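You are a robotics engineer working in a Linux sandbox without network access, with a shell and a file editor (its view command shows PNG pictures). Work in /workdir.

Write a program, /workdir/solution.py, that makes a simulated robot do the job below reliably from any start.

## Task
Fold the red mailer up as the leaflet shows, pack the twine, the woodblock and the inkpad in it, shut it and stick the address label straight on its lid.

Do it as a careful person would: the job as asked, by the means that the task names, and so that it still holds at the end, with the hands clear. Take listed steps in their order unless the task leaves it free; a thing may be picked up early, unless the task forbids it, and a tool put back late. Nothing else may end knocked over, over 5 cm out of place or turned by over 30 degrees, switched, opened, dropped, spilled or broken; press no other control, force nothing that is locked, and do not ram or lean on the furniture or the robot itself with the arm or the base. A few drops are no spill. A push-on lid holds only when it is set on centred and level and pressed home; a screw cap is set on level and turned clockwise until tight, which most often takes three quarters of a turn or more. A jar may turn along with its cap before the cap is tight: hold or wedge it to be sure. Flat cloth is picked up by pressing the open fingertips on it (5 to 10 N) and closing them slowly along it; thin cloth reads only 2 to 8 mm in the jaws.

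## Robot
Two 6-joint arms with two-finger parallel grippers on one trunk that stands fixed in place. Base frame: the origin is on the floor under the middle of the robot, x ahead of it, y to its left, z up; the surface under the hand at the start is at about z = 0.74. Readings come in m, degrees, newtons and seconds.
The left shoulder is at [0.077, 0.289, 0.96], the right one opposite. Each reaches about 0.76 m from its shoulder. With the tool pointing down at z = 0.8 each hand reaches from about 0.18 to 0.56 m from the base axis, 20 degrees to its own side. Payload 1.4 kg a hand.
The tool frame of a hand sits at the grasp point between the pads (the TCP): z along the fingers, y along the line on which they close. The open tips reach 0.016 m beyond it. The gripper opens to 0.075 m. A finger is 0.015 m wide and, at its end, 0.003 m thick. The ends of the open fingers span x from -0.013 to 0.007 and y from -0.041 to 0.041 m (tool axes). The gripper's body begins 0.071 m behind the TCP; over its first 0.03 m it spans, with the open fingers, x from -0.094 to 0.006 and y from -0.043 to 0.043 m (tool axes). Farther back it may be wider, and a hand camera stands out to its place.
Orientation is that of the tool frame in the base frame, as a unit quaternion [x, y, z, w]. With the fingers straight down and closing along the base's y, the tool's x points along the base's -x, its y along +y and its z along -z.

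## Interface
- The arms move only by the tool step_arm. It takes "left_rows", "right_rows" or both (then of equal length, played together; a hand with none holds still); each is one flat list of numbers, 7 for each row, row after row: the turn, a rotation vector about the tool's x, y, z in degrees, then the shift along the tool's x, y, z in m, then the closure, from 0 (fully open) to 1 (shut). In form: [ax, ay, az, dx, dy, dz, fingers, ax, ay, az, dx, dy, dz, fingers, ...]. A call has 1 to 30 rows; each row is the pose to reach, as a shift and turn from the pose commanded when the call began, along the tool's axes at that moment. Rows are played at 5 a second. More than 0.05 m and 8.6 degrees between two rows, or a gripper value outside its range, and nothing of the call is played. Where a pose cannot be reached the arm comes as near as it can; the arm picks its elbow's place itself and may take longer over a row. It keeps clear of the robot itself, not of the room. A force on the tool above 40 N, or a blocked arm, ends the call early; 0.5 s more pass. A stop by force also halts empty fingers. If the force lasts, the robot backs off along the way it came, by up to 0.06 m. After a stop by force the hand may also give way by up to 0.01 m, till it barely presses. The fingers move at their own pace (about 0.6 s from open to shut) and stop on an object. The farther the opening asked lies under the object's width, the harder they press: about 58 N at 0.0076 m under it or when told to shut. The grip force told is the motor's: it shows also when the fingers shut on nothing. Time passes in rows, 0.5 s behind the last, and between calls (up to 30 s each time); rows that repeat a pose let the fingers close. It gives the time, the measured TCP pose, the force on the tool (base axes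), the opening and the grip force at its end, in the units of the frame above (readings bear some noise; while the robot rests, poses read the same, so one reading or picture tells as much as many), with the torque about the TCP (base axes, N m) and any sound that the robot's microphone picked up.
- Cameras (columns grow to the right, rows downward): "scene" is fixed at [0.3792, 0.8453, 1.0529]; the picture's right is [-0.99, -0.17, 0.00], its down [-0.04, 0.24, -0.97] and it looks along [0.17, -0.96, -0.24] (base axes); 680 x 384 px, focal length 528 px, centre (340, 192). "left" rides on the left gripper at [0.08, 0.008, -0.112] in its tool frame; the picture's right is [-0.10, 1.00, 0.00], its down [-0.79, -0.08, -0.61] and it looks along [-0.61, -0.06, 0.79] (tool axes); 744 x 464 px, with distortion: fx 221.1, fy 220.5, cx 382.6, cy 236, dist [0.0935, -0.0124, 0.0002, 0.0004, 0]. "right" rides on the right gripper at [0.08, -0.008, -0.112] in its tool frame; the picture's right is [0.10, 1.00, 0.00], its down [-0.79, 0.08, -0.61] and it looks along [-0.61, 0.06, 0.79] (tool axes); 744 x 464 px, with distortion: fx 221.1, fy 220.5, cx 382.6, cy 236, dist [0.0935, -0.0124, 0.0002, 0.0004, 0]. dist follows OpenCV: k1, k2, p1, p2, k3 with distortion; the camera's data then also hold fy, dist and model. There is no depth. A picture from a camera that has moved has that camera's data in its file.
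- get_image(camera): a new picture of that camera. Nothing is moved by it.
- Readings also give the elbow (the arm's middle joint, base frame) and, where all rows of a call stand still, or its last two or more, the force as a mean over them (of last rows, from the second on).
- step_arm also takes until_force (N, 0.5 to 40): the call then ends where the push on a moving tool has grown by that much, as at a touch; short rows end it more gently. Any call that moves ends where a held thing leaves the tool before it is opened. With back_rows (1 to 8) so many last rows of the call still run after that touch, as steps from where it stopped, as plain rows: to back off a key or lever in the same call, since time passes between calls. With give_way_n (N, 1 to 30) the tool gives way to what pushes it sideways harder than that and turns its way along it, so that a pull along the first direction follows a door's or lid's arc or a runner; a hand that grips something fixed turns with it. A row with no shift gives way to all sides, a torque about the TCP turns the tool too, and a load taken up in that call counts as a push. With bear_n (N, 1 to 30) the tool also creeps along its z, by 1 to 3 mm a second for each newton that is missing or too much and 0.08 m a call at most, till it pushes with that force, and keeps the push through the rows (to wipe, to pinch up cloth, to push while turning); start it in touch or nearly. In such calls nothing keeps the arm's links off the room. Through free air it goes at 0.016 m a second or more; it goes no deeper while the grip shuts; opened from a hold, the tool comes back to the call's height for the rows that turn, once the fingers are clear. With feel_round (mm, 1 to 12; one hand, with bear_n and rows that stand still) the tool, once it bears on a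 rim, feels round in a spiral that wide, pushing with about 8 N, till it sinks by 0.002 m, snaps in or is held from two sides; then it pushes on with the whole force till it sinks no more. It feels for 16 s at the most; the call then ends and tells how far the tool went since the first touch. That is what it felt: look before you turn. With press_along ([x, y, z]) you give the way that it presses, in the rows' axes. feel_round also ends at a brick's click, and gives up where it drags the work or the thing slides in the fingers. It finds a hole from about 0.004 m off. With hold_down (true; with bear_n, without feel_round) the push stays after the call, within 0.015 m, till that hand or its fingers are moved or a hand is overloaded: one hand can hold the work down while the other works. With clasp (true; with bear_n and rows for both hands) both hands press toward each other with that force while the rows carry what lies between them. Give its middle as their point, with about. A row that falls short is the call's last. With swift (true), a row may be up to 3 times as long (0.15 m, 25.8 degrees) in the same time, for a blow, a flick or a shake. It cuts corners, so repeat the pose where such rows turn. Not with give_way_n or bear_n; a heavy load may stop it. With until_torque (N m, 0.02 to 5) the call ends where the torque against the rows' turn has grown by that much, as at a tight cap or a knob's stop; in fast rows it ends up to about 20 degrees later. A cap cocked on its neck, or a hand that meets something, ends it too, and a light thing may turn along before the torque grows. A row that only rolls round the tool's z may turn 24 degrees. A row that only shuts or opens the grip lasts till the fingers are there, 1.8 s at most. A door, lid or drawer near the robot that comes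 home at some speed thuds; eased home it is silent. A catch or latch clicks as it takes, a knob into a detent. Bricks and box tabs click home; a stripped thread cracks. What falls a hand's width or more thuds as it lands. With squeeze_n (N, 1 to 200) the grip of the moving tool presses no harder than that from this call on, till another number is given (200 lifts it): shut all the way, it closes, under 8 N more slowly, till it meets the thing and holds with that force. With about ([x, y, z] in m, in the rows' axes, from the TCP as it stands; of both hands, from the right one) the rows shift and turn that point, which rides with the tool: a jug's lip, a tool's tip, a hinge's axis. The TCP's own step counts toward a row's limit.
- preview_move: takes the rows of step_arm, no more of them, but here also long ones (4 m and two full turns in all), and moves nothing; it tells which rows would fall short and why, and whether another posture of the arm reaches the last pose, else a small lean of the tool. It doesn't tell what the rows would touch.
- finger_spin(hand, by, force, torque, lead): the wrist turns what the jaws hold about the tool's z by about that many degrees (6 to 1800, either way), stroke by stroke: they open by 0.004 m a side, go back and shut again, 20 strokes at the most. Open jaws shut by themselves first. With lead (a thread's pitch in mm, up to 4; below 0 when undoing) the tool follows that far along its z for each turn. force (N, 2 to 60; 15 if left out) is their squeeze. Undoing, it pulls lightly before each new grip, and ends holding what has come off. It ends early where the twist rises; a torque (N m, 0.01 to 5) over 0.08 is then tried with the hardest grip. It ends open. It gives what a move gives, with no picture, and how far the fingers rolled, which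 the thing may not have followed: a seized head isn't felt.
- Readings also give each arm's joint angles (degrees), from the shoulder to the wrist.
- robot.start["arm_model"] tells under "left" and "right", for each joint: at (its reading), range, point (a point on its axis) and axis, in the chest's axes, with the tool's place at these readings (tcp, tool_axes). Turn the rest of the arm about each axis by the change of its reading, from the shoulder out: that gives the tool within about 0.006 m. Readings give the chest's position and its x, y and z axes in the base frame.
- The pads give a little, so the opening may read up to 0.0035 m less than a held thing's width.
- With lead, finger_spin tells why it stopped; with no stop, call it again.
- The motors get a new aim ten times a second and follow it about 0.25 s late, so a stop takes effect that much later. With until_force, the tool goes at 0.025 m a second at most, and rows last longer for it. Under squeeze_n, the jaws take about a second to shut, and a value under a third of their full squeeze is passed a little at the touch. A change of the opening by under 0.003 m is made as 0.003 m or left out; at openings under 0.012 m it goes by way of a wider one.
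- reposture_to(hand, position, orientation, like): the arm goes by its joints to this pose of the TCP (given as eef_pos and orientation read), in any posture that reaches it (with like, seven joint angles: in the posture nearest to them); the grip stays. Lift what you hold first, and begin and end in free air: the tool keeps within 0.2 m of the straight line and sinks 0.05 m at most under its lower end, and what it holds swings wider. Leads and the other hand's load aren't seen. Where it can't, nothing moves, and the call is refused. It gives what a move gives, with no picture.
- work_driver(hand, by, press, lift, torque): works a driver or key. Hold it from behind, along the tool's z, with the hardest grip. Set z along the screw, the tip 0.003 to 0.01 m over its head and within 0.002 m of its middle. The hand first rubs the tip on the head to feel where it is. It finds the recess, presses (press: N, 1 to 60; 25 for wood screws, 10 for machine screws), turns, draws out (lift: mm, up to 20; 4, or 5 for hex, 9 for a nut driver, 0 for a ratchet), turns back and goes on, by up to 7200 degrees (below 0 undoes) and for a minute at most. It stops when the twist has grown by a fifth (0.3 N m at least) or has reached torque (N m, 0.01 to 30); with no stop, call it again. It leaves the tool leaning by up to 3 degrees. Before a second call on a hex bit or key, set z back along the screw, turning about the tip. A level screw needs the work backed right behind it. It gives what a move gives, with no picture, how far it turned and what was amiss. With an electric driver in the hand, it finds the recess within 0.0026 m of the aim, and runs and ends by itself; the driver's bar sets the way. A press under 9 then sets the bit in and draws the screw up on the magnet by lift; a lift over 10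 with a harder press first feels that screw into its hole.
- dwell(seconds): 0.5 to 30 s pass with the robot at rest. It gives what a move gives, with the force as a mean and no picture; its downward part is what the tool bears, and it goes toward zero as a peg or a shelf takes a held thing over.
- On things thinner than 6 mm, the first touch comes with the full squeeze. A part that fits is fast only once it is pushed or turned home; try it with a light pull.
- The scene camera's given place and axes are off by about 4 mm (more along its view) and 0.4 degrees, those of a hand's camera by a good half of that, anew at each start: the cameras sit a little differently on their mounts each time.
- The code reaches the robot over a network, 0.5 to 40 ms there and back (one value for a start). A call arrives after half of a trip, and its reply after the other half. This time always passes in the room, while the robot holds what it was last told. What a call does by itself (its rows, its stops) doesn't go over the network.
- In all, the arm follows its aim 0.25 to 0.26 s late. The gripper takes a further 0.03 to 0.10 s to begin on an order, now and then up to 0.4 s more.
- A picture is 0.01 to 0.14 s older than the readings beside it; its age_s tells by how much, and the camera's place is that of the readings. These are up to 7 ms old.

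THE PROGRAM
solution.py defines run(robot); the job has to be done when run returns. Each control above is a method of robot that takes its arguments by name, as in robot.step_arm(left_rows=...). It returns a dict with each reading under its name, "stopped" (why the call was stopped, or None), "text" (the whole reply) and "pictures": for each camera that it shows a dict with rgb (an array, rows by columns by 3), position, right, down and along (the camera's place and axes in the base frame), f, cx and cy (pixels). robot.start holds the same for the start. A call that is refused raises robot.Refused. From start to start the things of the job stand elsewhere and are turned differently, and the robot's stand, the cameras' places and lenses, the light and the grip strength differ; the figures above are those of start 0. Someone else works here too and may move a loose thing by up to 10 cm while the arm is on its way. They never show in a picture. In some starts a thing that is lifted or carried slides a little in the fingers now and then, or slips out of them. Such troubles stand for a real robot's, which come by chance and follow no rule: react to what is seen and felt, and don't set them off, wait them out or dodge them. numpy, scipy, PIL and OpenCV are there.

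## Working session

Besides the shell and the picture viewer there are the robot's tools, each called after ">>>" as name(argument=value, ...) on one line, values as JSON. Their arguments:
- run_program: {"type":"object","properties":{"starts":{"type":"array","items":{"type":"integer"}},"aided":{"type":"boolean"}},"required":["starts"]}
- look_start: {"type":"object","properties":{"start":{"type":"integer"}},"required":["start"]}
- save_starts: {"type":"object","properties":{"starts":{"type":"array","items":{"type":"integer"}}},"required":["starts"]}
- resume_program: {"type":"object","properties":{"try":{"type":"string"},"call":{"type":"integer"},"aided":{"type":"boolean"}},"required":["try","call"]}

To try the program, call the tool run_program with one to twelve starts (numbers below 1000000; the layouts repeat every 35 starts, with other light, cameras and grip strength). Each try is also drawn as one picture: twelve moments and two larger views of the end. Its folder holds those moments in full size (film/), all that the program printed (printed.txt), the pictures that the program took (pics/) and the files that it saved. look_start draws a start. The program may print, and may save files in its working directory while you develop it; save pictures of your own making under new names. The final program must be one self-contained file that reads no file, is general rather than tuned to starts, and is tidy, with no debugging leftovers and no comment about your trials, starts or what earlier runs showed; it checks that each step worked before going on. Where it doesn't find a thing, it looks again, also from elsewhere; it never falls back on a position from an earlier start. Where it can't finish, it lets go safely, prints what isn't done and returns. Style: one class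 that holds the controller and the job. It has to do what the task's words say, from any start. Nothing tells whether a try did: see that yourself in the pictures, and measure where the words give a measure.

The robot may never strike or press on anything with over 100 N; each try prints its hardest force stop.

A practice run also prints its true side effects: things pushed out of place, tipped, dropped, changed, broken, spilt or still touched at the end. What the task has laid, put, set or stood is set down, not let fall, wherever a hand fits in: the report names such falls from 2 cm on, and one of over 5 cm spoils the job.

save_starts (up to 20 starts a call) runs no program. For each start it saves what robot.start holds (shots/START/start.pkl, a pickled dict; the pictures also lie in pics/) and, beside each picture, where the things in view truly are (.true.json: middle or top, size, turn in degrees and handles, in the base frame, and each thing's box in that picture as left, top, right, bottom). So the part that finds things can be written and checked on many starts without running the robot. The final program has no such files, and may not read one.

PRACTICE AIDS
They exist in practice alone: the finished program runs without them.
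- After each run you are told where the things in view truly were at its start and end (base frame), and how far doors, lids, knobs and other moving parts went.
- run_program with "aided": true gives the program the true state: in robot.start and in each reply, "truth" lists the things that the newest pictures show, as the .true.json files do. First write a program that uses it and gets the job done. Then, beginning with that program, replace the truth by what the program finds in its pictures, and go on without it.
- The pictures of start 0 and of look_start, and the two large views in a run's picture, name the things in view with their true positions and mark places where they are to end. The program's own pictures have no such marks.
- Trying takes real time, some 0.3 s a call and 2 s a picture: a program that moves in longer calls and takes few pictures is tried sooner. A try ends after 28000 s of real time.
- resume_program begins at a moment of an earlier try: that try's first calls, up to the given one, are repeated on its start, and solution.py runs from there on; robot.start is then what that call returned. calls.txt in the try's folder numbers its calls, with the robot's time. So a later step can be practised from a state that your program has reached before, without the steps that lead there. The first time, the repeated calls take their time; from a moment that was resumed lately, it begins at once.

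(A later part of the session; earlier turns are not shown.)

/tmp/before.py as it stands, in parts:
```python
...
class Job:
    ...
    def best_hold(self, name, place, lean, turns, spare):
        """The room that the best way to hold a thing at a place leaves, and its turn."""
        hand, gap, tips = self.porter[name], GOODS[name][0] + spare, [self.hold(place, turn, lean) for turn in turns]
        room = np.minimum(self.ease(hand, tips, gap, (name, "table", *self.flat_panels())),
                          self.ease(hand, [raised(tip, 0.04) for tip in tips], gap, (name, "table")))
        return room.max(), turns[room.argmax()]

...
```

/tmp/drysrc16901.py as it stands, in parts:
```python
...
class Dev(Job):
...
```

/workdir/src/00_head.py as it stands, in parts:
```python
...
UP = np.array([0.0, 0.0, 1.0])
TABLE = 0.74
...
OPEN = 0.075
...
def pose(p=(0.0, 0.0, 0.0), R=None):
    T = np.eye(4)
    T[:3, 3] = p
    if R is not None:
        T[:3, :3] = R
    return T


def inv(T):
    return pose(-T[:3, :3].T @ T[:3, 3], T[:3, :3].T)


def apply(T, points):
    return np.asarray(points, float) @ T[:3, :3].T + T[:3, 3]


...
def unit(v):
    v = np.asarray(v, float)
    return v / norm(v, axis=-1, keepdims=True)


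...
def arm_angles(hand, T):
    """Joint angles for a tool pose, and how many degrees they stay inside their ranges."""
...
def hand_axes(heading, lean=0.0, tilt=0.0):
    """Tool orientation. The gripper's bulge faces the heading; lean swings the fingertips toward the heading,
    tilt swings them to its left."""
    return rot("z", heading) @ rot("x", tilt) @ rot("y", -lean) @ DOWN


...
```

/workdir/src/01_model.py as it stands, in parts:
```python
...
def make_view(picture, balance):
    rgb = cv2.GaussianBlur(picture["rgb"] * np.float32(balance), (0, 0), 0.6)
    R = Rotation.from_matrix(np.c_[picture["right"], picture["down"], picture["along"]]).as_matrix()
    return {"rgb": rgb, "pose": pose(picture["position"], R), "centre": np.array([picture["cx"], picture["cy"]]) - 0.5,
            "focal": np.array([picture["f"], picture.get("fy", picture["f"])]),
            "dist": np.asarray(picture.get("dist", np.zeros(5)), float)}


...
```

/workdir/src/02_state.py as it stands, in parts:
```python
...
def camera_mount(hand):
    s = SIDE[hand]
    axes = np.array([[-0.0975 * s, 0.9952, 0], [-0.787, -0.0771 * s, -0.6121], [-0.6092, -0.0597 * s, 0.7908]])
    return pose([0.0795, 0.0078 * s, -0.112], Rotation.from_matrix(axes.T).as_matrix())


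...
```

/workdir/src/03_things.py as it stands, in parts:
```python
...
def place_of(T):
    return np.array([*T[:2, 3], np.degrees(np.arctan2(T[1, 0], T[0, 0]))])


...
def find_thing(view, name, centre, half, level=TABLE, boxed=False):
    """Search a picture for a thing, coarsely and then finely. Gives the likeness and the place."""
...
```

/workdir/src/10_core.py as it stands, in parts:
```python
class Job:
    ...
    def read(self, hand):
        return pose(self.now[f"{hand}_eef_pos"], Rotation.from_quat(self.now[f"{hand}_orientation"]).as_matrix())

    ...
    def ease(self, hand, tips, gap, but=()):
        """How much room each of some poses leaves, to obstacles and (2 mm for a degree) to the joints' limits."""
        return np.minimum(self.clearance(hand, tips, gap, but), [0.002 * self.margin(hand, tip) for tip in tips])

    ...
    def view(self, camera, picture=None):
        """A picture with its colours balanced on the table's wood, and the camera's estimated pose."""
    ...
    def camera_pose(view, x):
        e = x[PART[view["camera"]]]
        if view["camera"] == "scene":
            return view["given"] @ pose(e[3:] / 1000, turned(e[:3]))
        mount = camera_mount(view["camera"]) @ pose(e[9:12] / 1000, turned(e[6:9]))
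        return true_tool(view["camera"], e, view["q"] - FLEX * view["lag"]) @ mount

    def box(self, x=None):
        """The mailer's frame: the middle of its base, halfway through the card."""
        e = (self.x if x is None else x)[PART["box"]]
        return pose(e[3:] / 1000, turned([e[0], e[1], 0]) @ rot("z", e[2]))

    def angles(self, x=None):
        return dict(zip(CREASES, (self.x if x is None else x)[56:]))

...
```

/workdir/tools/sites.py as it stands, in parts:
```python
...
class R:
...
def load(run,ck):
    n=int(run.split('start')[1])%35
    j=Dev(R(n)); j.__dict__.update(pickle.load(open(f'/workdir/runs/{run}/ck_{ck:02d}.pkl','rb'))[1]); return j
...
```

View /tmp/m.png

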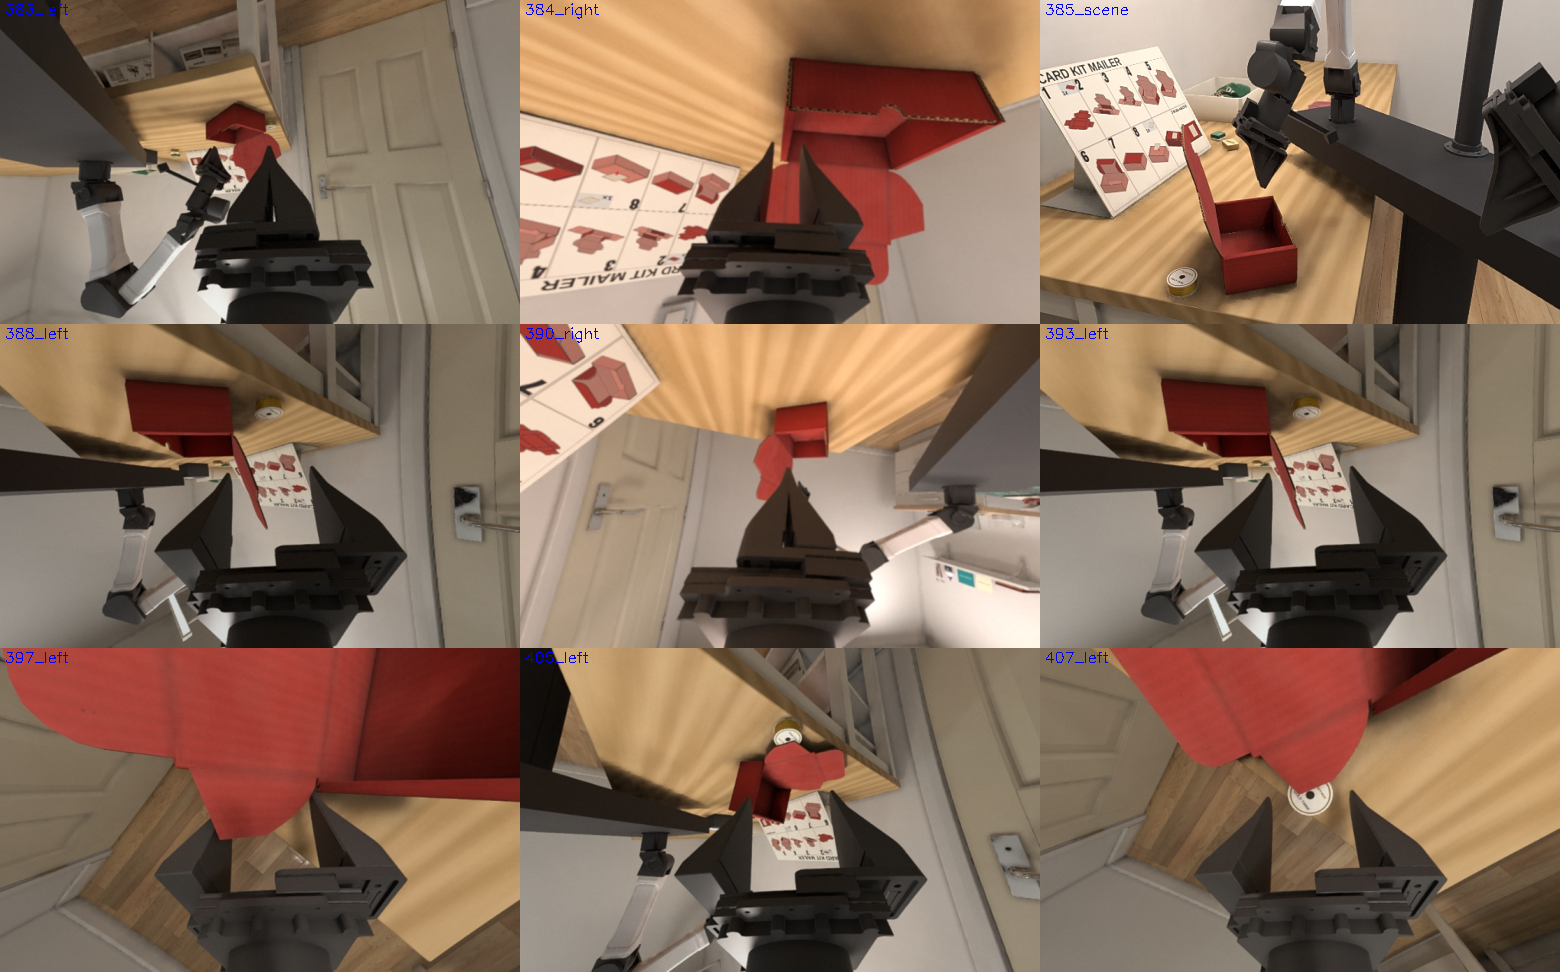

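View /tmp/m2.png

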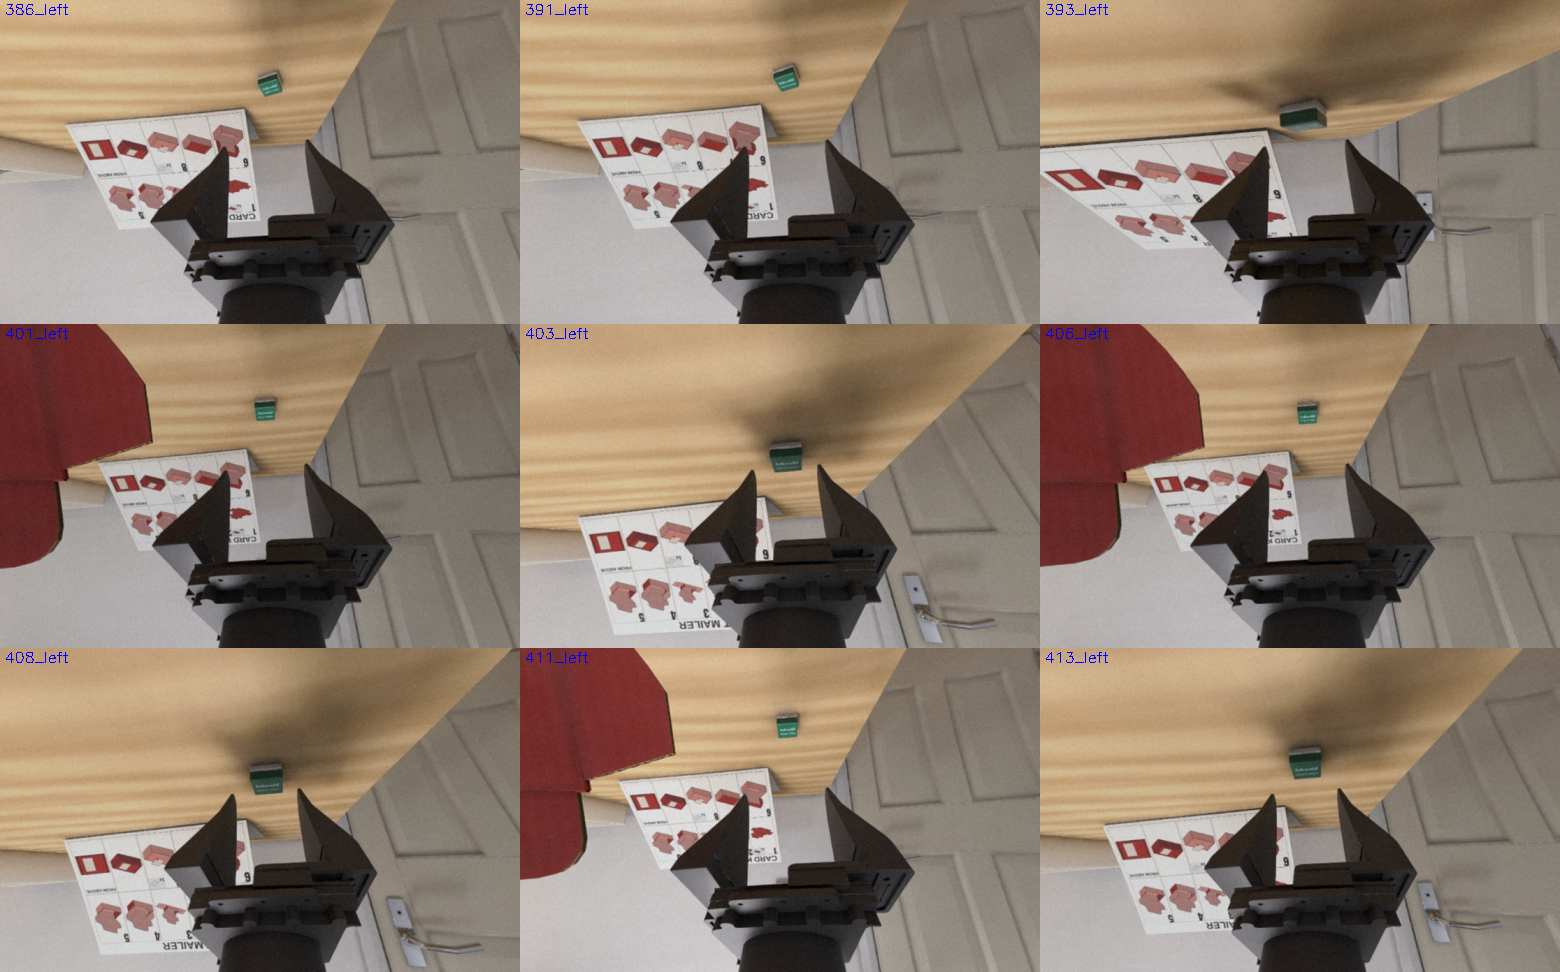

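```bash
cd /workdir && cat tools/sites.py | head -40; cat src/80_dev.py; cat exp/fail.py; ls runs/*/ck_07.pkl | wc -l; ls runs/*/ck_07.pkl | tail -40 | tr '\n' ' '
```

```text
import sys,pickle,numpy as np,glob,os,time
src=''.join(open(f).read() for f in sorted(glob.glob('/workdir/src/*.py')) if os.path.basename(f)[0]!='9')
exec(src); sys.stdout=_out
class R:
    def __init__(s,n): s.start=pickle.load(open(f'/workdir/shots/{n}/start.pkl','rb'))
def load(run,ck):
    n=int(run.split('start')[1])%35
    j=Dev(R(n)); j.__dict__.update(pickle.load(open(f'/workdir/runs/{run}/ck_{ck:02d}.pkl','rb'))[1]); return j
if __name__=='__main__' and len(sys.argv)>1:
  for run in sys.argv[1:]:
    j=load(run,1); print(run,j.things['label']*[1000,1000,1])
    u,poses,o,s=SITES[RIGHT]
    extra=[((85,30,34),90,18,0),((60,0,60),90,30,0),((85,0,6),90,30,0)]
    for P in (poses,{**poses,RIGHT:poses[RIGHT]+extra}):
        p=j.choose_site(u,P,o,s)
        print('    margins',np.array([j.margin(RIGHT,j.at(*st,placed(p))) for st in poses[RIGHT]+extra]),'%.0f'%j.margin(LEFT,j.at(*poses[LEFT][0],placed(p))))
import pickle, base64, time, traceback, sys, io, zlib
np.set_printoptions(precision=0, suppress=True, linewidth=220, formatter={'float':lambda v:'%.0f'%v})
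TRUE_NAME={'front':'front wall','back':'back wall','lid':'lid','tuck':'tuck flap'}
for _s in ('left','right'):
    TRUE_NAME.update({f'{_s} {a}':f'{_s} {b}' for a,b in {'front ear':'front ear','back ear':'back ear','outer':'outer wall','top':'wall top','inner':'inner wall','wing':'lid wing'}.items()})
SHORT={n:(n if ' ' not in n else n[0].upper()+n.split(' ',1)[1].replace('front ear','fe').replace('back ear','be')) for n in TRUE_NAME}
def draw_model(view, frames, sc=1):
    im=np.ascontiguousarray(view['rgb'].clip(0,255).astype(np.uint8)[:,:,::-1])
    if sc!=1: im=cv2.resize(im,None,fx=sc,fy=sc,interpolation=cv2.INTER_CUBIC)
    P=np.array([apply(frames[n],p) for n,p in zip(EDGE_PANEL,EDGE_POINT)])
    vis=first_hit(frames,view['pose'][:3,3],P)[1]>0.97
    for u in project(view,P[vis]):
        if np.isfinite(u).all() and abs(u).max()<3000: cv2.circle(im,tuple((((u+.5)*sc-.5)*16).astype(int)),12,(255,255,0),-1,cv2.LINE_AA,4)
    return im
def where(n=2): return '<'.join(f.name for f in traceback.extract_stack()[::-1] if f.name not in ('where','move','play','step_arm','call','look','recheck','<lambda>','fingers','go','legs','<dictcomp>'))[:22]
class Tap:
    def __init__(s,robot,j): s.r=robot; s.j=j; s.start=robot.start; s.Refused=robot.Refused
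    def __getattr__(s,name):
        def call(**k):
            o=getattr(s.r,name)(**k); j=s.j
            if name!='get_image': j.T={}
            for t in o.get('truth',[]):
                old=j.TT.get(t['name']); w=[f.name for f in traceback.extract_stack()]
                if old and 'centre' in t and t['name'] in('red mailer',) and norm(np.subtract(t['centre'],old['centre']))>.006 and {'go','pack'}&set(w): print('   BUMP[%.0f]'%j.now['time_s'],1000*np.subtract(t['centre'],old['centre']),'go' in w,where())
            j.T.update({t['name']:t for t in o.get('truth',[])}); j.TT.update(j.T)
            if name!='get_image':
                extra=[l for l in o['text'].split('\n') if not l.startswith(('left_','right_','chest','time_s')) and 'joints allow' not in l and 'so far' not in l and 'mean' not in l]
                if extra: print('   !![%.0f]'%o['time_s'],' / '.join(extra).replace('the commanded pose is now the measured one','').replace('approached as far as the arm can','').replace('(the readings are from after the stop)','')[:200],where())
            return o
        return call
class Dev(Job):
    warn=False; n=0; stage=0; lastb=None
    def true_angles(self): return {n:self.T['red mailer '+t]['now'] for n,t in TRUE_NAME.items() if 'red mailer '+t in self.T}
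    def note(self,*a): print('[%.0f]'%self.now['time_s'],*a)
    def seen(self,name,like,place):
        t=self.TT.get('address label' if name=='label' else name)
        e='' if not t else 'err %s %.0f z%.0f tilt%s'%(1000*(place[:2]-t['centre'][:2]),wrap(place[2]-t['yaw'],{'twine':1,'inkpad':90,'woodblock':180}.get(name,360)),1000*t['centre'][2],t['tilt'])
        self.note(' seen',name,'%.2f'%like,1000*place[:2],e)
    def view(self,camera,picture=None):
        v=super().view(camera,picture); self.n+=1; v['n']=self.n
        VIEWS.append({k:a for k,a in v.items() if k not in('rgb','straight','robot')}|{'jpg':cv2.imencode('.jpg',v['rgb'][:,:,::-1].clip(0,255).astype(np.uint8),[1,95])[1],'t':self.now['time_s'],'T':dict(self.T)})
        return v
    def look(self,*c,scan=()):
        x0,c0=self.x.copy(),self.cov.copy()
        V=super().look(*c,scan=scan); m=self.T.get('red mailer'); A=self.true_angles(); e=self.angles()
        LOOKS.append(dict(n=[v['n'] for v in V],x0=x0,cov0=c0,x=self.x.copy(),scan=scan,T=dict(self.T),t=self.now['time_s'],where=where()))
        d=m and (place_of(self.box())-[*m['centre'][:2],m['yaw']])*[1000,1000,1]
        bad=' '.join('%s %.0f/%.0f'%(SHORT[n],e[n],a) for n,a in A.items() if abs(e[n]-a)>8 and 'top' not in n and 'inner' not in n or n in [s[0] for s in scan])
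        if bad or m and (max(abs(d[:2]))>7 or abs(wrap(d[2]))>2): self.note(' look#%d'%V[0]['n'],where(),'err',d,bad)
        return V
    def show_map(self,V):
        O=np.array([sample(v['rgb'],project(v,MAP)) for v in V]); M=self.map
        im=np.take_along_axis(O,((O[...,0]-O[...,2])/(O.sum(-1)+30)*O[...,0]+.05*O[...,0]).argmax(0)[None,...,None],0)[0].clip(0,255).astype(np.uint8)[:,:,::-1].copy()
        im[abs(M['edge'])<.003]=255,0,0; im[abs(M['low']-.005)<.003]=0,160,0; im[abs(M['tall']+.005)<.003]=255,0,255
        cv2.imwrite('map.jpg',im.transpose(1,0,2)[::-1,::-1])
    def say(self,tag,hands=()):
        ang=self.true_angles(); m=self.T.get('red mailer')
        new={n:a for n,a in ang.items() if abs(a-SHOWN.get(n,0))>1.4}; SHOWN.update(new)
        hs=''.join(' |%s %s F%s g%.1f/%.0f'%(h[0],1000*(inv(self.box())@self.tip(h))[:3,3],np.array(self.now[h+'_contact_force'])@self.box()[:3,:3],1000*self.now[h+'_finger_gap'],self.now[h+'_grip_force']) for h in hands)
        b=m and np.array([1000*m['centre'][0],1000*m['centre'][1],m['yaw'],m['tilt']]); nb=m and (self.lastb is None or abs(b-self.lastb).max()>2.5)
        if nb: self.lastb=b
        self.note(tag+':',' '.join('%s %.0f'%(SHORT[n],a) for n,a in new.items()),'|box %s'%b if nb else '',hs)
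    def legs(self,h,st,sp):
        T=[x[0] if isinstance(x,tuple) else x for x in st]; T=[arm_angles(h,self.as_read(h,t)) for t in T if t is not None]
        if T and min(e[1] for e in T)<1: self.note('REACH',h,*min(T,key=lambda e:e[1]),where())
        return super().legs(h,st,sp)
    def save(self,tag):
        d={k:v for k,v in self.__dict__.items() if k not in('robot','now')}
        self.now=self.robot.dwell(seconds=0.5)
        pickle.dump((self.now['time_s'],d),open(f'ck_{tag}.pkl','wb'))
    def load(self):
        t=self.now['time_s']; tt,d=min(pickle.loads(zlib.decompress(base64.b64decode(SAVED))),key=lambda e:abs(e[0]-t))
        self.__dict__.update(d)
    def chain(self,stop=99):
        for i,(name,step) in enumerate(self.steps()):
            if self.stage<=i<stop:
                self.note('=====',i,name,'real %.0f'%(time.time()-T0)); step(); self.stage=i+1; self.save('%02d'%(i+1))
        if stop==99: self.clear_hands(); self.note('DONE')
def run(robot):
    global T0
    j=Dev(robot); T0=time.time(); j.robot=Tap(robot,j); j.T={t['name']:t for t in robot.start.get('truth',[])}; j.TT=dict(j.T)
    if robot.start['time_s']>0.5: j.load()
    try: experiment(j)
    except Exception as e: j.note('EXC',repr(e),[f'{f.name}: {f.line[:60]}' for f in traceback.extract_tb(e.__traceback__)[1:] if f.name not in ('move','play','rows_to','chain','<dictcomp>')][-3:])
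    for c in (*HANDS,'scene'): cv2.imwrite(f'end_{c}.jpg',draw_model(j.view(c),panel_frames(j.box(),j.angles())))
    SHOWN.clear(); j.say('END real %.0f'%(time.time()-T0))
    m=j.TT.get('red mailer')
    if m: print('  rel',*['%s %s %.0f t%d'%(n[:3],1000*apply(inv(placed([*m['centre'][:2],m['yaw']])),j.TT[n]['centre']),wrap(j.TT[n]['yaw']-m['yaw']),j.TT[n]['tilt']) for n in (*GOODS,'address label') if n in j.TT])
    pickle.dump((VIEWS,LOOKS),open('looks.pkl','wb'))
    sys.stdout=_out; open('log.txt','w').write(_log.getvalue())
SHOWN={};VIEWS=[];LOOKS=[]
_out=sys.stdout;_log=sys.stdout=io.StringIO()
def experiment(j):
    try: j.chain(10)
    except Trouble:
        pickle.dump({k:v for k,v in j.__dict__.items() if k not in('robot',)},open('fail.pkl','wb')); raise
_route=Dev.route
def route(self,*a,**k):
    t=time.time()
    try: return _route(self,*a,**k)
    except Trouble:
        self.note('NOROUTE',a[0],a[2:],k,where())
        pickle.dump(({k:v for k,v in self.__dict__.items() if k not in('robot',)},a,k),open('noroute_%d.pkl'%self.now['time_s'],'wb')); raise
    finally:
        if time.time()-t>1.5:
            self.note('slow route %.1f'%(time.time()-t),where())
            pickle.dump(({k:v for k,v in self.__dict__.items() if k not in('robot',)},a,k),open('slowroute_%d.pkl'%self.now['time_s'],'wb'))
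Dev.route=route
91
runs/083_start66/ck_07.pkl runs/083_start67/ck_07.pkl runs/083_start69/ck_07.pkl runs/083_start74/ck_07.pkl runs/083_start77/ck_07.pkl runs/084_start62/ck_07.pkl runs/085_start105/ck_07.pkl runs/085_start106/ck_07.pkl runs/085_start107/ck_07.pkl runs/085_start110/ck_07.pkl runs/085_start111/ck_07.pkl runs/085_start113/ck_07.pkl runs/085_start114/ck_07.pkl runs/085_start117/ck_07.pkl runs/085_start118/ck_07.pkl runs/085_start119/ck_07.pkl runs/085_start120/ck_07.pkl runs/086_start114/ck_07.pkl runs/086_start121/ck_07.pkl runs/086_start122/ck_07.pkl runs/086_start126/ck_07.pkl runs/086_start127/ck_07.pkl runs/086_start128/ck_07.pkl runs/086_start131/ck_07.pkl runs/086_start138/ck_07.pkl runs/086_start173/ck_07.pkl runs/090_start114/ck_07.pkl runs/090_start122/ck_07.pkl runs/090_start129/ck_07.pkl runs/090_start143/ck_07.pkl runs/090_start147/ck_07.pkl runs/090_start151/ck_07.pkl runs/090_start156/ck_07.pkl runs/090_start158/ck_07.pkl runs/090_start160/ck_07.pkl runs/090_start165/ck_07.pkl runs/090_start168/ck_07.pkl runs/094_start166/ck_07.pkl runs/098_start352/ck_07.pkl runs/104_start427/ck_07.pkl 
```

```bash
cd /workdir && cat src/03_things.py; cat runs/107_start498/pics/403_left.json
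```

```text
def oblong(width, depth, y=0.0):
    return (np.array([(-1, -1), (1, -1), (1, 1), (-1, 1)]) * [width / 2, depth / 2] + [0, y]) / 1000


def oval(width, depth, turn=0.0):
    return cos_sin(np.arange(0, 360, 20)).T * [width, depth] / 2000 @ rot("z", turn)[:2, :2].T


# What the things look like: height, colour around them, colour of their sides, and the shapes on top.
WOOD, SLATE, RED = (215, 175, 128), (62, 65, 72), (130, 40, 35)
LABEL = [(oblong(60, 80), (242, 242, 242)), (oblong(42, 14, -25), (150, 150, 150))]
GLARE = oblong(30, 30), (205, 225, 215)
THINGS = {
    "twine": (0.018, WOOD, (140, 95, 25), [(oval(47, 47), (245, 230, 215)), (oval(8.5, 8.5), (70, 65, 60))]),
    "woodblock": (0.018, WOOD, (115, 82, 50), [(oblong(50, 36), (250, 222, 170)), (oval(40, 10, 22), (135, 148, 100))]),
    "inkpad": (0.018, WOOD, (50, 70, 55), [(oblong(33, 33), (75, 135, 105))]),
    "label": (FEEDER, SLATE, SLATE, [(oblong(80, 70, 40), SLATE), *LABEL]),
    "stuck label": (0.0, WOOD, WOOD, LABEL),
}

# The goods: width between the fingers, turns at which they can be gripped, slot in the mailer (mm).
GOODS = {
    "twine": (0.047, range(0, 360, 20), (19, 25)),
    "woodblock": (0.036, (0, 180), (-30, -3)),
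    "inkpad": (0.034, (0, 90, 180, 270), (23, -22)),
}


def placed(place, z=TABLE):
    """The level frame at a place (x, y, yaw)."""
    return pose([place[0], place[1], z], rot("z", place[2]))


def place_of(T):
    return np.array([*T[:2, 3], np.degrees(np.arctan2(T[1, 0], T[0, 0]))])


def feeder_block(label):
    """The frame and half sizes of a block around the feeder that holds the label at a place."""
    return placed(label, TABLE + FEEDER / 2) @ pose([0, 0.031, 0]), np.array([0.06, 0.072, FEEDER / 2])


def ground_grid(centre, half, step, z):
    """Points of a level square; columns run along x and rows along y."""
    run = np.arange(-round(half / step), round(half / step) + 1) * step
    x, y = np.meshgrid(centre[0] + run, centre[1] + run)
    return np.stack([x, y, np.full_like(x, z)], -1)


def paint(image, corners, colour):
    cv2.fillConvexPoly(image, cv2.convexHull((np.clip(corners, -3e4, 3e4) * 16).astype(np.int32)), colour, 8, 4)


def stencil(shapes, half, step, ground):
    """A small picture of convex shapes (outline, colour), laid out like a ground grid."""
    size = 2 * round(half / step) + 1
    image = np.full((4 * size, 4 * size, len(ground)), ground, np.float32)
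    for outline, colour in shapes:
        paint(image, outline / step * 4 + 2 * size - 0.5, colour)
    return cv2.resize(image, (size, size), interpolation=cv2.INTER_AREA)


def disc(radius):
    return cv2.getStructuringElement(cv2.MORPH_ELLIPSE, (2 * round(radius) + 1,) * 2)


def blur(image, sigma):
    return cv2.GaussianBlur(image, (0, 0), sigma)


def yellowness(rgb):
    return (rgb[..., 1] - rgb[..., 2]) / (rgb[..., 1] + rgb[..., 2] + 12)


def is_wood(rgb, darkest=95):
    return (np.abs(yellowness(rgb) - 0.19) < 0.115) & (np.abs(redness(rgb) - 0.1) < 0.1) & (rgb[..., 0] > darkest)


def is_paper(rgb):
    return (rgb.min(-1) > 120) & (rgb.min(-1) > 0.8 * rgb.max(-1))


def robot_mask(rgb):
    """1 on and around large dark grey patches, such as the arms."""
    grey = (rgb.max(-1) < 125) & (yellowness(rgb) < 0.08) & (redness(rgb) < 0.22)
    return cv2.dilate(cv2.erode(grey.astype(np.uint8), disc(2)), disc(7))


def card_evidence(rgb):
    """1 where the card shows, -1 where the table shows, about 0 where something else may hide the card."""
    return is_card(rgb).astype(np.float32) - np.maximum(is_wood(rgb, 25), (rgb[..., 1] > 120) * np.float32(0.3))


def straighten(view):
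    """Evidence for the card's inner and its deeper red outer face, in small pictures without the lens's distortion,
    with their focal length and centre."""
    focal, centre = (350, (225, 128)) if view["camera"] == "scene" else (110, (160, 110))
    x, y = np.meshgrid(*(np.arange(-c, c + 1) / focal for c in centre))
    rgb = sample(view["rgb"], project(view, apply(view["pose"], np.stack([x, y, np.ones_like(x)], -1))))
    outside = is_card(rgb) * ((redness(rgb) - 0.475) * 10).clip(-0.5, 0.5)
    return (card_evidence(rgb) - outside.clip(0), card_evidence(rgb) + outside.clip(None, 0)), focal, centre


def overlap(view, frames):
    """The card evidence of a picture, summed over the model's silhouette."""
    evidence, focal, centre = view["straight"]
    mask = np.zeros(evidence[0].shape, np.uint8)
    seen = {name: inv(view["pose"]) @ frame for name, frame in frames.items()}
    faces = [(PANELS[name][3] @ T[:3, :2].T + T[:3, 3], T[:3, 2] @ T[:3, 3] > 0) for name, T in seen.items()]
    for corners, outside in sorted(faces, key=lambda face: (face[1], -norm(face[0].mean(0)))):
        ahead = corners[:, 2] > 0.01
        if not ahead.all():
            cuts = [a + (b - a) * (0.01 - a[2]) / (b[2] - a[2]) for a in corners[ahead] for b in corners[~ahead]]
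            corners = np.array([*corners[ahead], *cuts])
        if len(corners):
            paint(mask, corners[:, :2] / corners[:, 2:] * focal + centre, 1 + int(outside))
    return float(evidence[0][mask == 1].sum() + evidence[1][mask == 2].sum())


def card_to_wood(rgb):
    """A picture with the card in the table's colour, so that a thing looks the same on either."""
    return np.where(is_card(rgb)[..., None], (rgb[..., :1] * np.float32(WOOD) / 165).clip(0, 255), rgb)


def tones(rgb):
    """Brightness and hue, such that exposure and colour cast only add a constant."""
    return np.log(rgb + 40) @ np.float32([[1 / 3, 2.5, 0], [1 / 3, -2.5, 1.5], [1 / 3, 0, -1.5]])


def match_thing(view, name, centre, half, step, yaws, level, boxed):
    """The best likeness (up to 1) of a thing in a picture within a square, and its place."""
    height, around, side, shapes = THINGS[name]
    eye, outline = view["pose"][:3, 3], shapes[0][0]
    foot = (eye[:2] - centre[:2]) * height / (eye[2] - level)
    rim = 0.01
    size = norm(outline, axis=1).max() + rim
    grid = ground_grid(centre, half + size, step, level + height)
    rgb = sample(view["rgb"], project(view, grid))
    rgb, around = (rgb, RED) if boxed else (card_to_wood(rgb), around)
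    seen = tones(blur(rgb, 0.0015 / step))
    exposure = max(1, np.median(rgb[..., 2]) / around[2]) if around == WOOD else 1
    best, white = (-1.0, None), view["rgb"][::4, ::4].max((0, 1)).clip(220)
    for yaw, glare in product(yaws, ([], [GLARE]) if name == "inkpad" else ([],)):
        top = [(shape @ rot("z", yaw)[:2, :2].T, colour) for shape, colour in shapes + glare]
        body = np.r_[top[0][0], top[0][0] + foot]
        cover = stencil([(body, 1)], size, step, (0,))
        light = exposure * (1 - 0.6 * (name in GOODS) * blur(cover, 0.006 / step) * (1 - cover))
        model = stencil([(body, side)] + top, size, step, around) * light[..., None]
        model = tones(blur(np.minimum(model, white), 0.0015 / step))
        mask = cv2.dilate(stencil([(shape, 1) for shape, _ in top], size, step, (0,)).round(), disc(rim / step))
        mean, square = (cv2.filter2D(image, -1, mask / mask.sum()) for image in (seen, (seen ** 2).sum(-1)))
        model = (model - model[mask > 0].mean(0)) * mask[..., None]
        shared = sum(cv2.filter2D(seen[..., k], -1, model[..., k] / mask.sum()) for k in range(3))
        edge = slice(len(mask) // 2, -(len(mask) // 2))
        likeness = (2 * shared / (square - (mean ** 2).sum(-1) + (model ** 2).sum() / mask.sum()))[edge, edge]
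        spot = np.unravel_index(likeness.argmax(), likeness.shape)
        if likeness[spot] > best[0]:
            best = float(likeness[spot]), np.array([*grid[edge, edge][spot][:2], yaw])
    return best


def find_thing(view, name, centre, half, level=TABLE, boxed=False):
    """Search a picture for a thing, coarsely and then finely. Gives the likeness and the place."""
    yaws, step = {"twine": ([0], 0.003), "woodblock": (range(0, 180, 20), 0.0025),
                  "inkpad": (range(0, 90, 15), 0.003)}.get(name, (range(0, 360, 15), 0.006))
    _, place = match_thing(view, name, centre, half, step, yaws, level, boxed)
    for turns, half, step in (((-12, -8, -4, 0, 4, 8, 12), 2 * step, step / 2), ((-2, -1, 0, 1, 2), step, step / 4)):
        turns = place[2] + np.array(turns if len(yaws) > 1 else yaws)
        likeness, place = match_thing(view, name, place, half, step, turns, level, boxed)
    return likeness, place


def find_blank(views):
    """The flat blank's place, and the share of its area that speaks for it."""
    step, reach = 0.006, 0.31
    grid = ground_grid((0.45, 0.0), 0.6, step, TABLE + CARD)
    evidence = np.mean([card_evidence(sample(view["rgb"], project(view, grid))) for view in views], 0)
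    best = -1.0, None
    for yaw in range(-180, 180, 5):
        turn = rot("z", yaw)[:2, :2]
        card = stencil([(panel[3] @ turn.T, 1) for panel in PANELS.values()], reach, step, (0,))
        share = cv2.filter2D(evidence, -1, (2 * card - cv2.dilate(card, disc(5))) / card.sum(), borderType=0)
        spot = np.unravel_index(share.argmax(), share.shape)
        if share[spot] > best[0]:
            best = float(share[spot]), np.array([*grid[spot][:2], yaw])
    return best

{"position": [0.5608, 0.2176, 0.8608], "right": [0.0982, 0.9941, 0.0456], "down": [0.2376, -0.0679, 0.969], "along": [0.9664, -0.0842, -0.2429], "f": 221.1, "cx": 382.6, "cy": 236.0, "fy": 220.5, "dist": [0.0935, -0.0124, 0.0002, 0.0004, 0], "model": "radial", "age_s": 0.086}
```

```bash
cd /workdir && cat > /tmp/t498.py <<'EOF'
import sys; sys.argv=sys.argv[:1]
exec(open('/workdir/tools/sites.py').read())
import json
def pic(f):
    d=json.load(open(f+'.json')); d['rgb']=cv2.imread(f+'.png')[:,:,::-1]; return d
P='/workdir/runs/107_start498/pics/'
j=Dev(R(8)); j.view('left',pic(P+'000_left'))
for n in (386,391,393,401,403,406,408,411,413,417,419,422,424):
    p=pic(P+'%d_left'%n); v=make_view(p,j.balance['left'])
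    reading=v['pose']@inv(camera_mount('left'))
    v.update(camera='left',q=arm_angles('left',reading)[0],lag=np.zeros(6)); v['pose']=j.camera_pose(v,j.x)
    l,pl=find_thing(v,'inkpad',np.array([0.73,0.21]),0.1)
    print(n,'%.2f'%l,pl*[1000,1000,1],'eye',1000*v['pose'][:3,3],'elev %.0f'%np.degrees(np.arcsin(unit(v['pose'][:3,3]-[*pl[:2],TABLE+.018])[2])),['%.2f'%find_thing(v,o,pl,0.012)[0] for o in ('twine','woodblock')])
EOF
python3 /tmp/t498.py
```

```text
Traceback (most recent call last):
  File "/tmp/t498.py", line 7, in <module>
    j=Dev(R(8)); j.view('left',pic(P+'000_left'))
                 ~~~~~~^^^^^^^^^^^^^^^^^^^^^^^^^^
  File "<string>", line 2279, in view
AttributeError: 'Dev' object has no attribute 'T'
```

```bash
cd /workdir && sed -i 's/j=Dev(R(8));/j=Dev(R(8)); j.T={};/' /tmp/t498.py && python3 /tmp/t498.py
```

```text
386 0.94 [805 204 18] eye [529 206 946] elev 34 ['0.34', '0.46']
391 0.95 [803 205 17] eye [538 212 948] elev 36 ['0.36', '0.48']
393 0.38 [676 183 74] eye [627 218 787] elev 26 ['0.16', '0.33']
401 0.94 [732 205 2] eye [457 215 944] elev 34 ['0.36', '0.49']
403 0.67 [813 196 34] eye [559 218 861] elev 22 ['0.21', '0.35']
406 0.93 [735 205 -7] eye [451 213 944] elev 33 ['0.36', '0.49']
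408 0.65 [819 195 34] eye [563 220 861] elev 22 ['0.21', '0.37']
411 0.97 [711 206 -4] eye [455 213 944] elev 36 ['0.31', '0.43']
413 0.84 [723 206 81] eye [544 221 859] elev 29 ['0.29', '0.47']
417 0.92 [739 204 4] eye [437 214 945] elev 32 ['0.38', '0.51']
419 0.64 [820 189 14] eye [561 220 859] elev 21 ['0.20', '0.38']
422 0.94 [734 206 -7] eye [453 213 944] elev 33 ['0.35', '0.42']
424 0.34 [652 289 1] eye [562 219 864] elev 43 ['0.10', '0.29']
```

```bash
cd /workdir && cat > /tmp/shadow.py <<'EOF'
import sys; runs=sys.argv[1:]; sys.argv=sys.argv[:1]
exec(open('/workdir/tools/sites.py').read())
for run in runs:
    j=load(run,7); j.T={}; print(run,place_of(j.box())*[1000,1000,1],j.angles()['lid'])
    for o in ('woodblock','inkpad'): j.things[o]=np.array([2.,2,0])
    j.porter['twine']=LEFT
    j.tip=lambda h: pose([0.33,-0.3,0.94],hand_axes(55,45)) if h==RIGHT else pose([0.33,0.3,0.94],hand_axes(-55,45))
    j.map['tall']=j.map['tall']*0+1
    xs=range(-240,161,40); print('    ',*['%8d'%x for x in xs])
    for y in range(260,-141,-40):
        row=[]
        for x in xs:
            place=np.array([*apply(j.box(),[x/1000,y/1000,0])[:2],0]); j.things['twine']=place
            if abs(x)<110 and abs(y)<80: row.append('       #'); continue
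            first=max(j.best_hold('twine',place,l,range(0,360,30),0.026)[0] for l in (20,6,34,45))
            tips=[pose([*place[:2],TABLE+.0065],hand_axes(h,l)) for h in range(0,360,30) for l in (-28,-15,5,20,35,44,51)]
            e=np.min([j.ease(LEFT,[pose(s*UP)@t for t in tips],OPEN,('twine','table','base')) for s in (0,0.05)],0).max()
            row.append('%4.0f/%3.0f'%(1000*first,1000*e))
        print('%4d'%y,*row)
EOF
time python3 /tmp/shadow.py 086_start138 & python3 /tmp/shadow.py 090_start158 > /tmp/o2.txt; wait; cat /tmp/o2.txt
```

```text
086_start138 [429 -61 -104] -16.733557390761856
         -240     -200     -160     -120      -80      -40        0       40       80      120      160
 260  -63/-26  -64/-26  -69/-31  -78/-40  -92/-53 -111/-71 -134/-93 -161/-120 -193/-151 -230/-187 -270/-226
 220   32/ 65   31/ 65   24/ 35    9/  3  -30/ -6  -48/-28  -71/-34  -98/-60 -130/-90 -167/-126 -203/-161
 180   80/ 77   51/ 56   38/ 34   25/ 21    9/ 11   -0/  1  -29/-23  -40/-34  -72/-36 -106/-68 -141/-101
 140   66/ 73   31/ 34    7/  2   -8/ -8  -10/-11  -24/-15  -28/-26  -28/-28  -29/-29  -49/-31  -84/-45
 100   64/ 74   46/ 54    9/ 23  -10/  7  -19/-12  -19/-18  -19/-18  -19/-18  -19/-17  -19/-18  -31/-17
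  60   75/ 88   65/ 74   28/ 40   -5/ 10        #        #        #        #        #  -16/-12  -17/ -4
  20   98/ 98   75/ 78   35/ 41   -5/ 16        #        #        #        #        #  -10/ -7    1/  2
 -20  105/104   75/ 75   44/ 58   16/ 18        #        #        #        #        #  -10/-10    3/  6
 -60   91/ 93   74/ 77   57/ 58   36/ 39        #        #        #        #        #   12/ 13   14/ 13
-100  100/ 99   82/ 85   66/ 78   47/ 52   31/ 30   21/ 20   19/ 17   10/  9   10/ 16   33/ 29   27/ 28
-140   96/ 98   81/ 94   73/ 74   49/ 51   44/ 46   39/ 38   33/ 32   30/ 30   30/ 30   26/ 26   23/ 23
090_start158 [413 -31 -105] -15.079190066453851
         -240     -200     -160     -120      -80      -40        0       40       80      120      160
 260  -50/ 12  -50/ 13  -51/ 12  -57/  0  -67/-29  -82/-43 -101/-62 -125/-85 -153/-112 -186/-144 -223/-180
 220   45/ 72   46/ 67   35/ 37   21/ 20   -7/ 17  -18/  5  -39/-29  -63/-32  -91/-53 -124/-84 -160/-119
 180   80/ 77   51/ 56   39/ 35   25/ 22    9/ 11   -1/  1  -22/-23  -28/-28  -34/-33  -66/-30  -99/-60
 140   67/ 73   32/ 34    7/  3   -3/ -8   -6/ -9   -6/-10  -24/-13  -30/-20  -30/-27  -21/-21  -42/-16
 100   63/ 74   45/ 52    8/ 22  -11/  6  -20/-11  -20/-18  -20/-18  -20/-18  -20/-18  -19/-17  -18/-15
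  60   74/ 87   64/ 69   28/ 41   -5/  8        #        #        #        #        #  -16/-12  -15/  8
  20   97/ 97   74/ 78   35/ 41   -5/ 16        #        #        #        #        #   -8/ -7   12/ 12
 -20   98/ 99   69/ 73   44/ 57   16/ 19        #        #        #        #        #   -6/ -6   15/ 14
 -60   91/ 93   73/ 75   57/ 59   37/ 39        #        #        #        #        #   23/ 24   29/ 28
-100  101/ 97   75/ 79   67/ 71   48/ 49   24/ 22   14/ 12   10/ 10    9/ 10    7/ 10   23/ 23   26/ 25
-140   95/ 97   80/ 88   73/ 73   49/ 48   34/ 34   28/ 28   30/ 31   30/ 31   25/ 24   15/ 14   10/ 15
real	0m41.170s
user	0m40.437s
sys	0m0.415s
```

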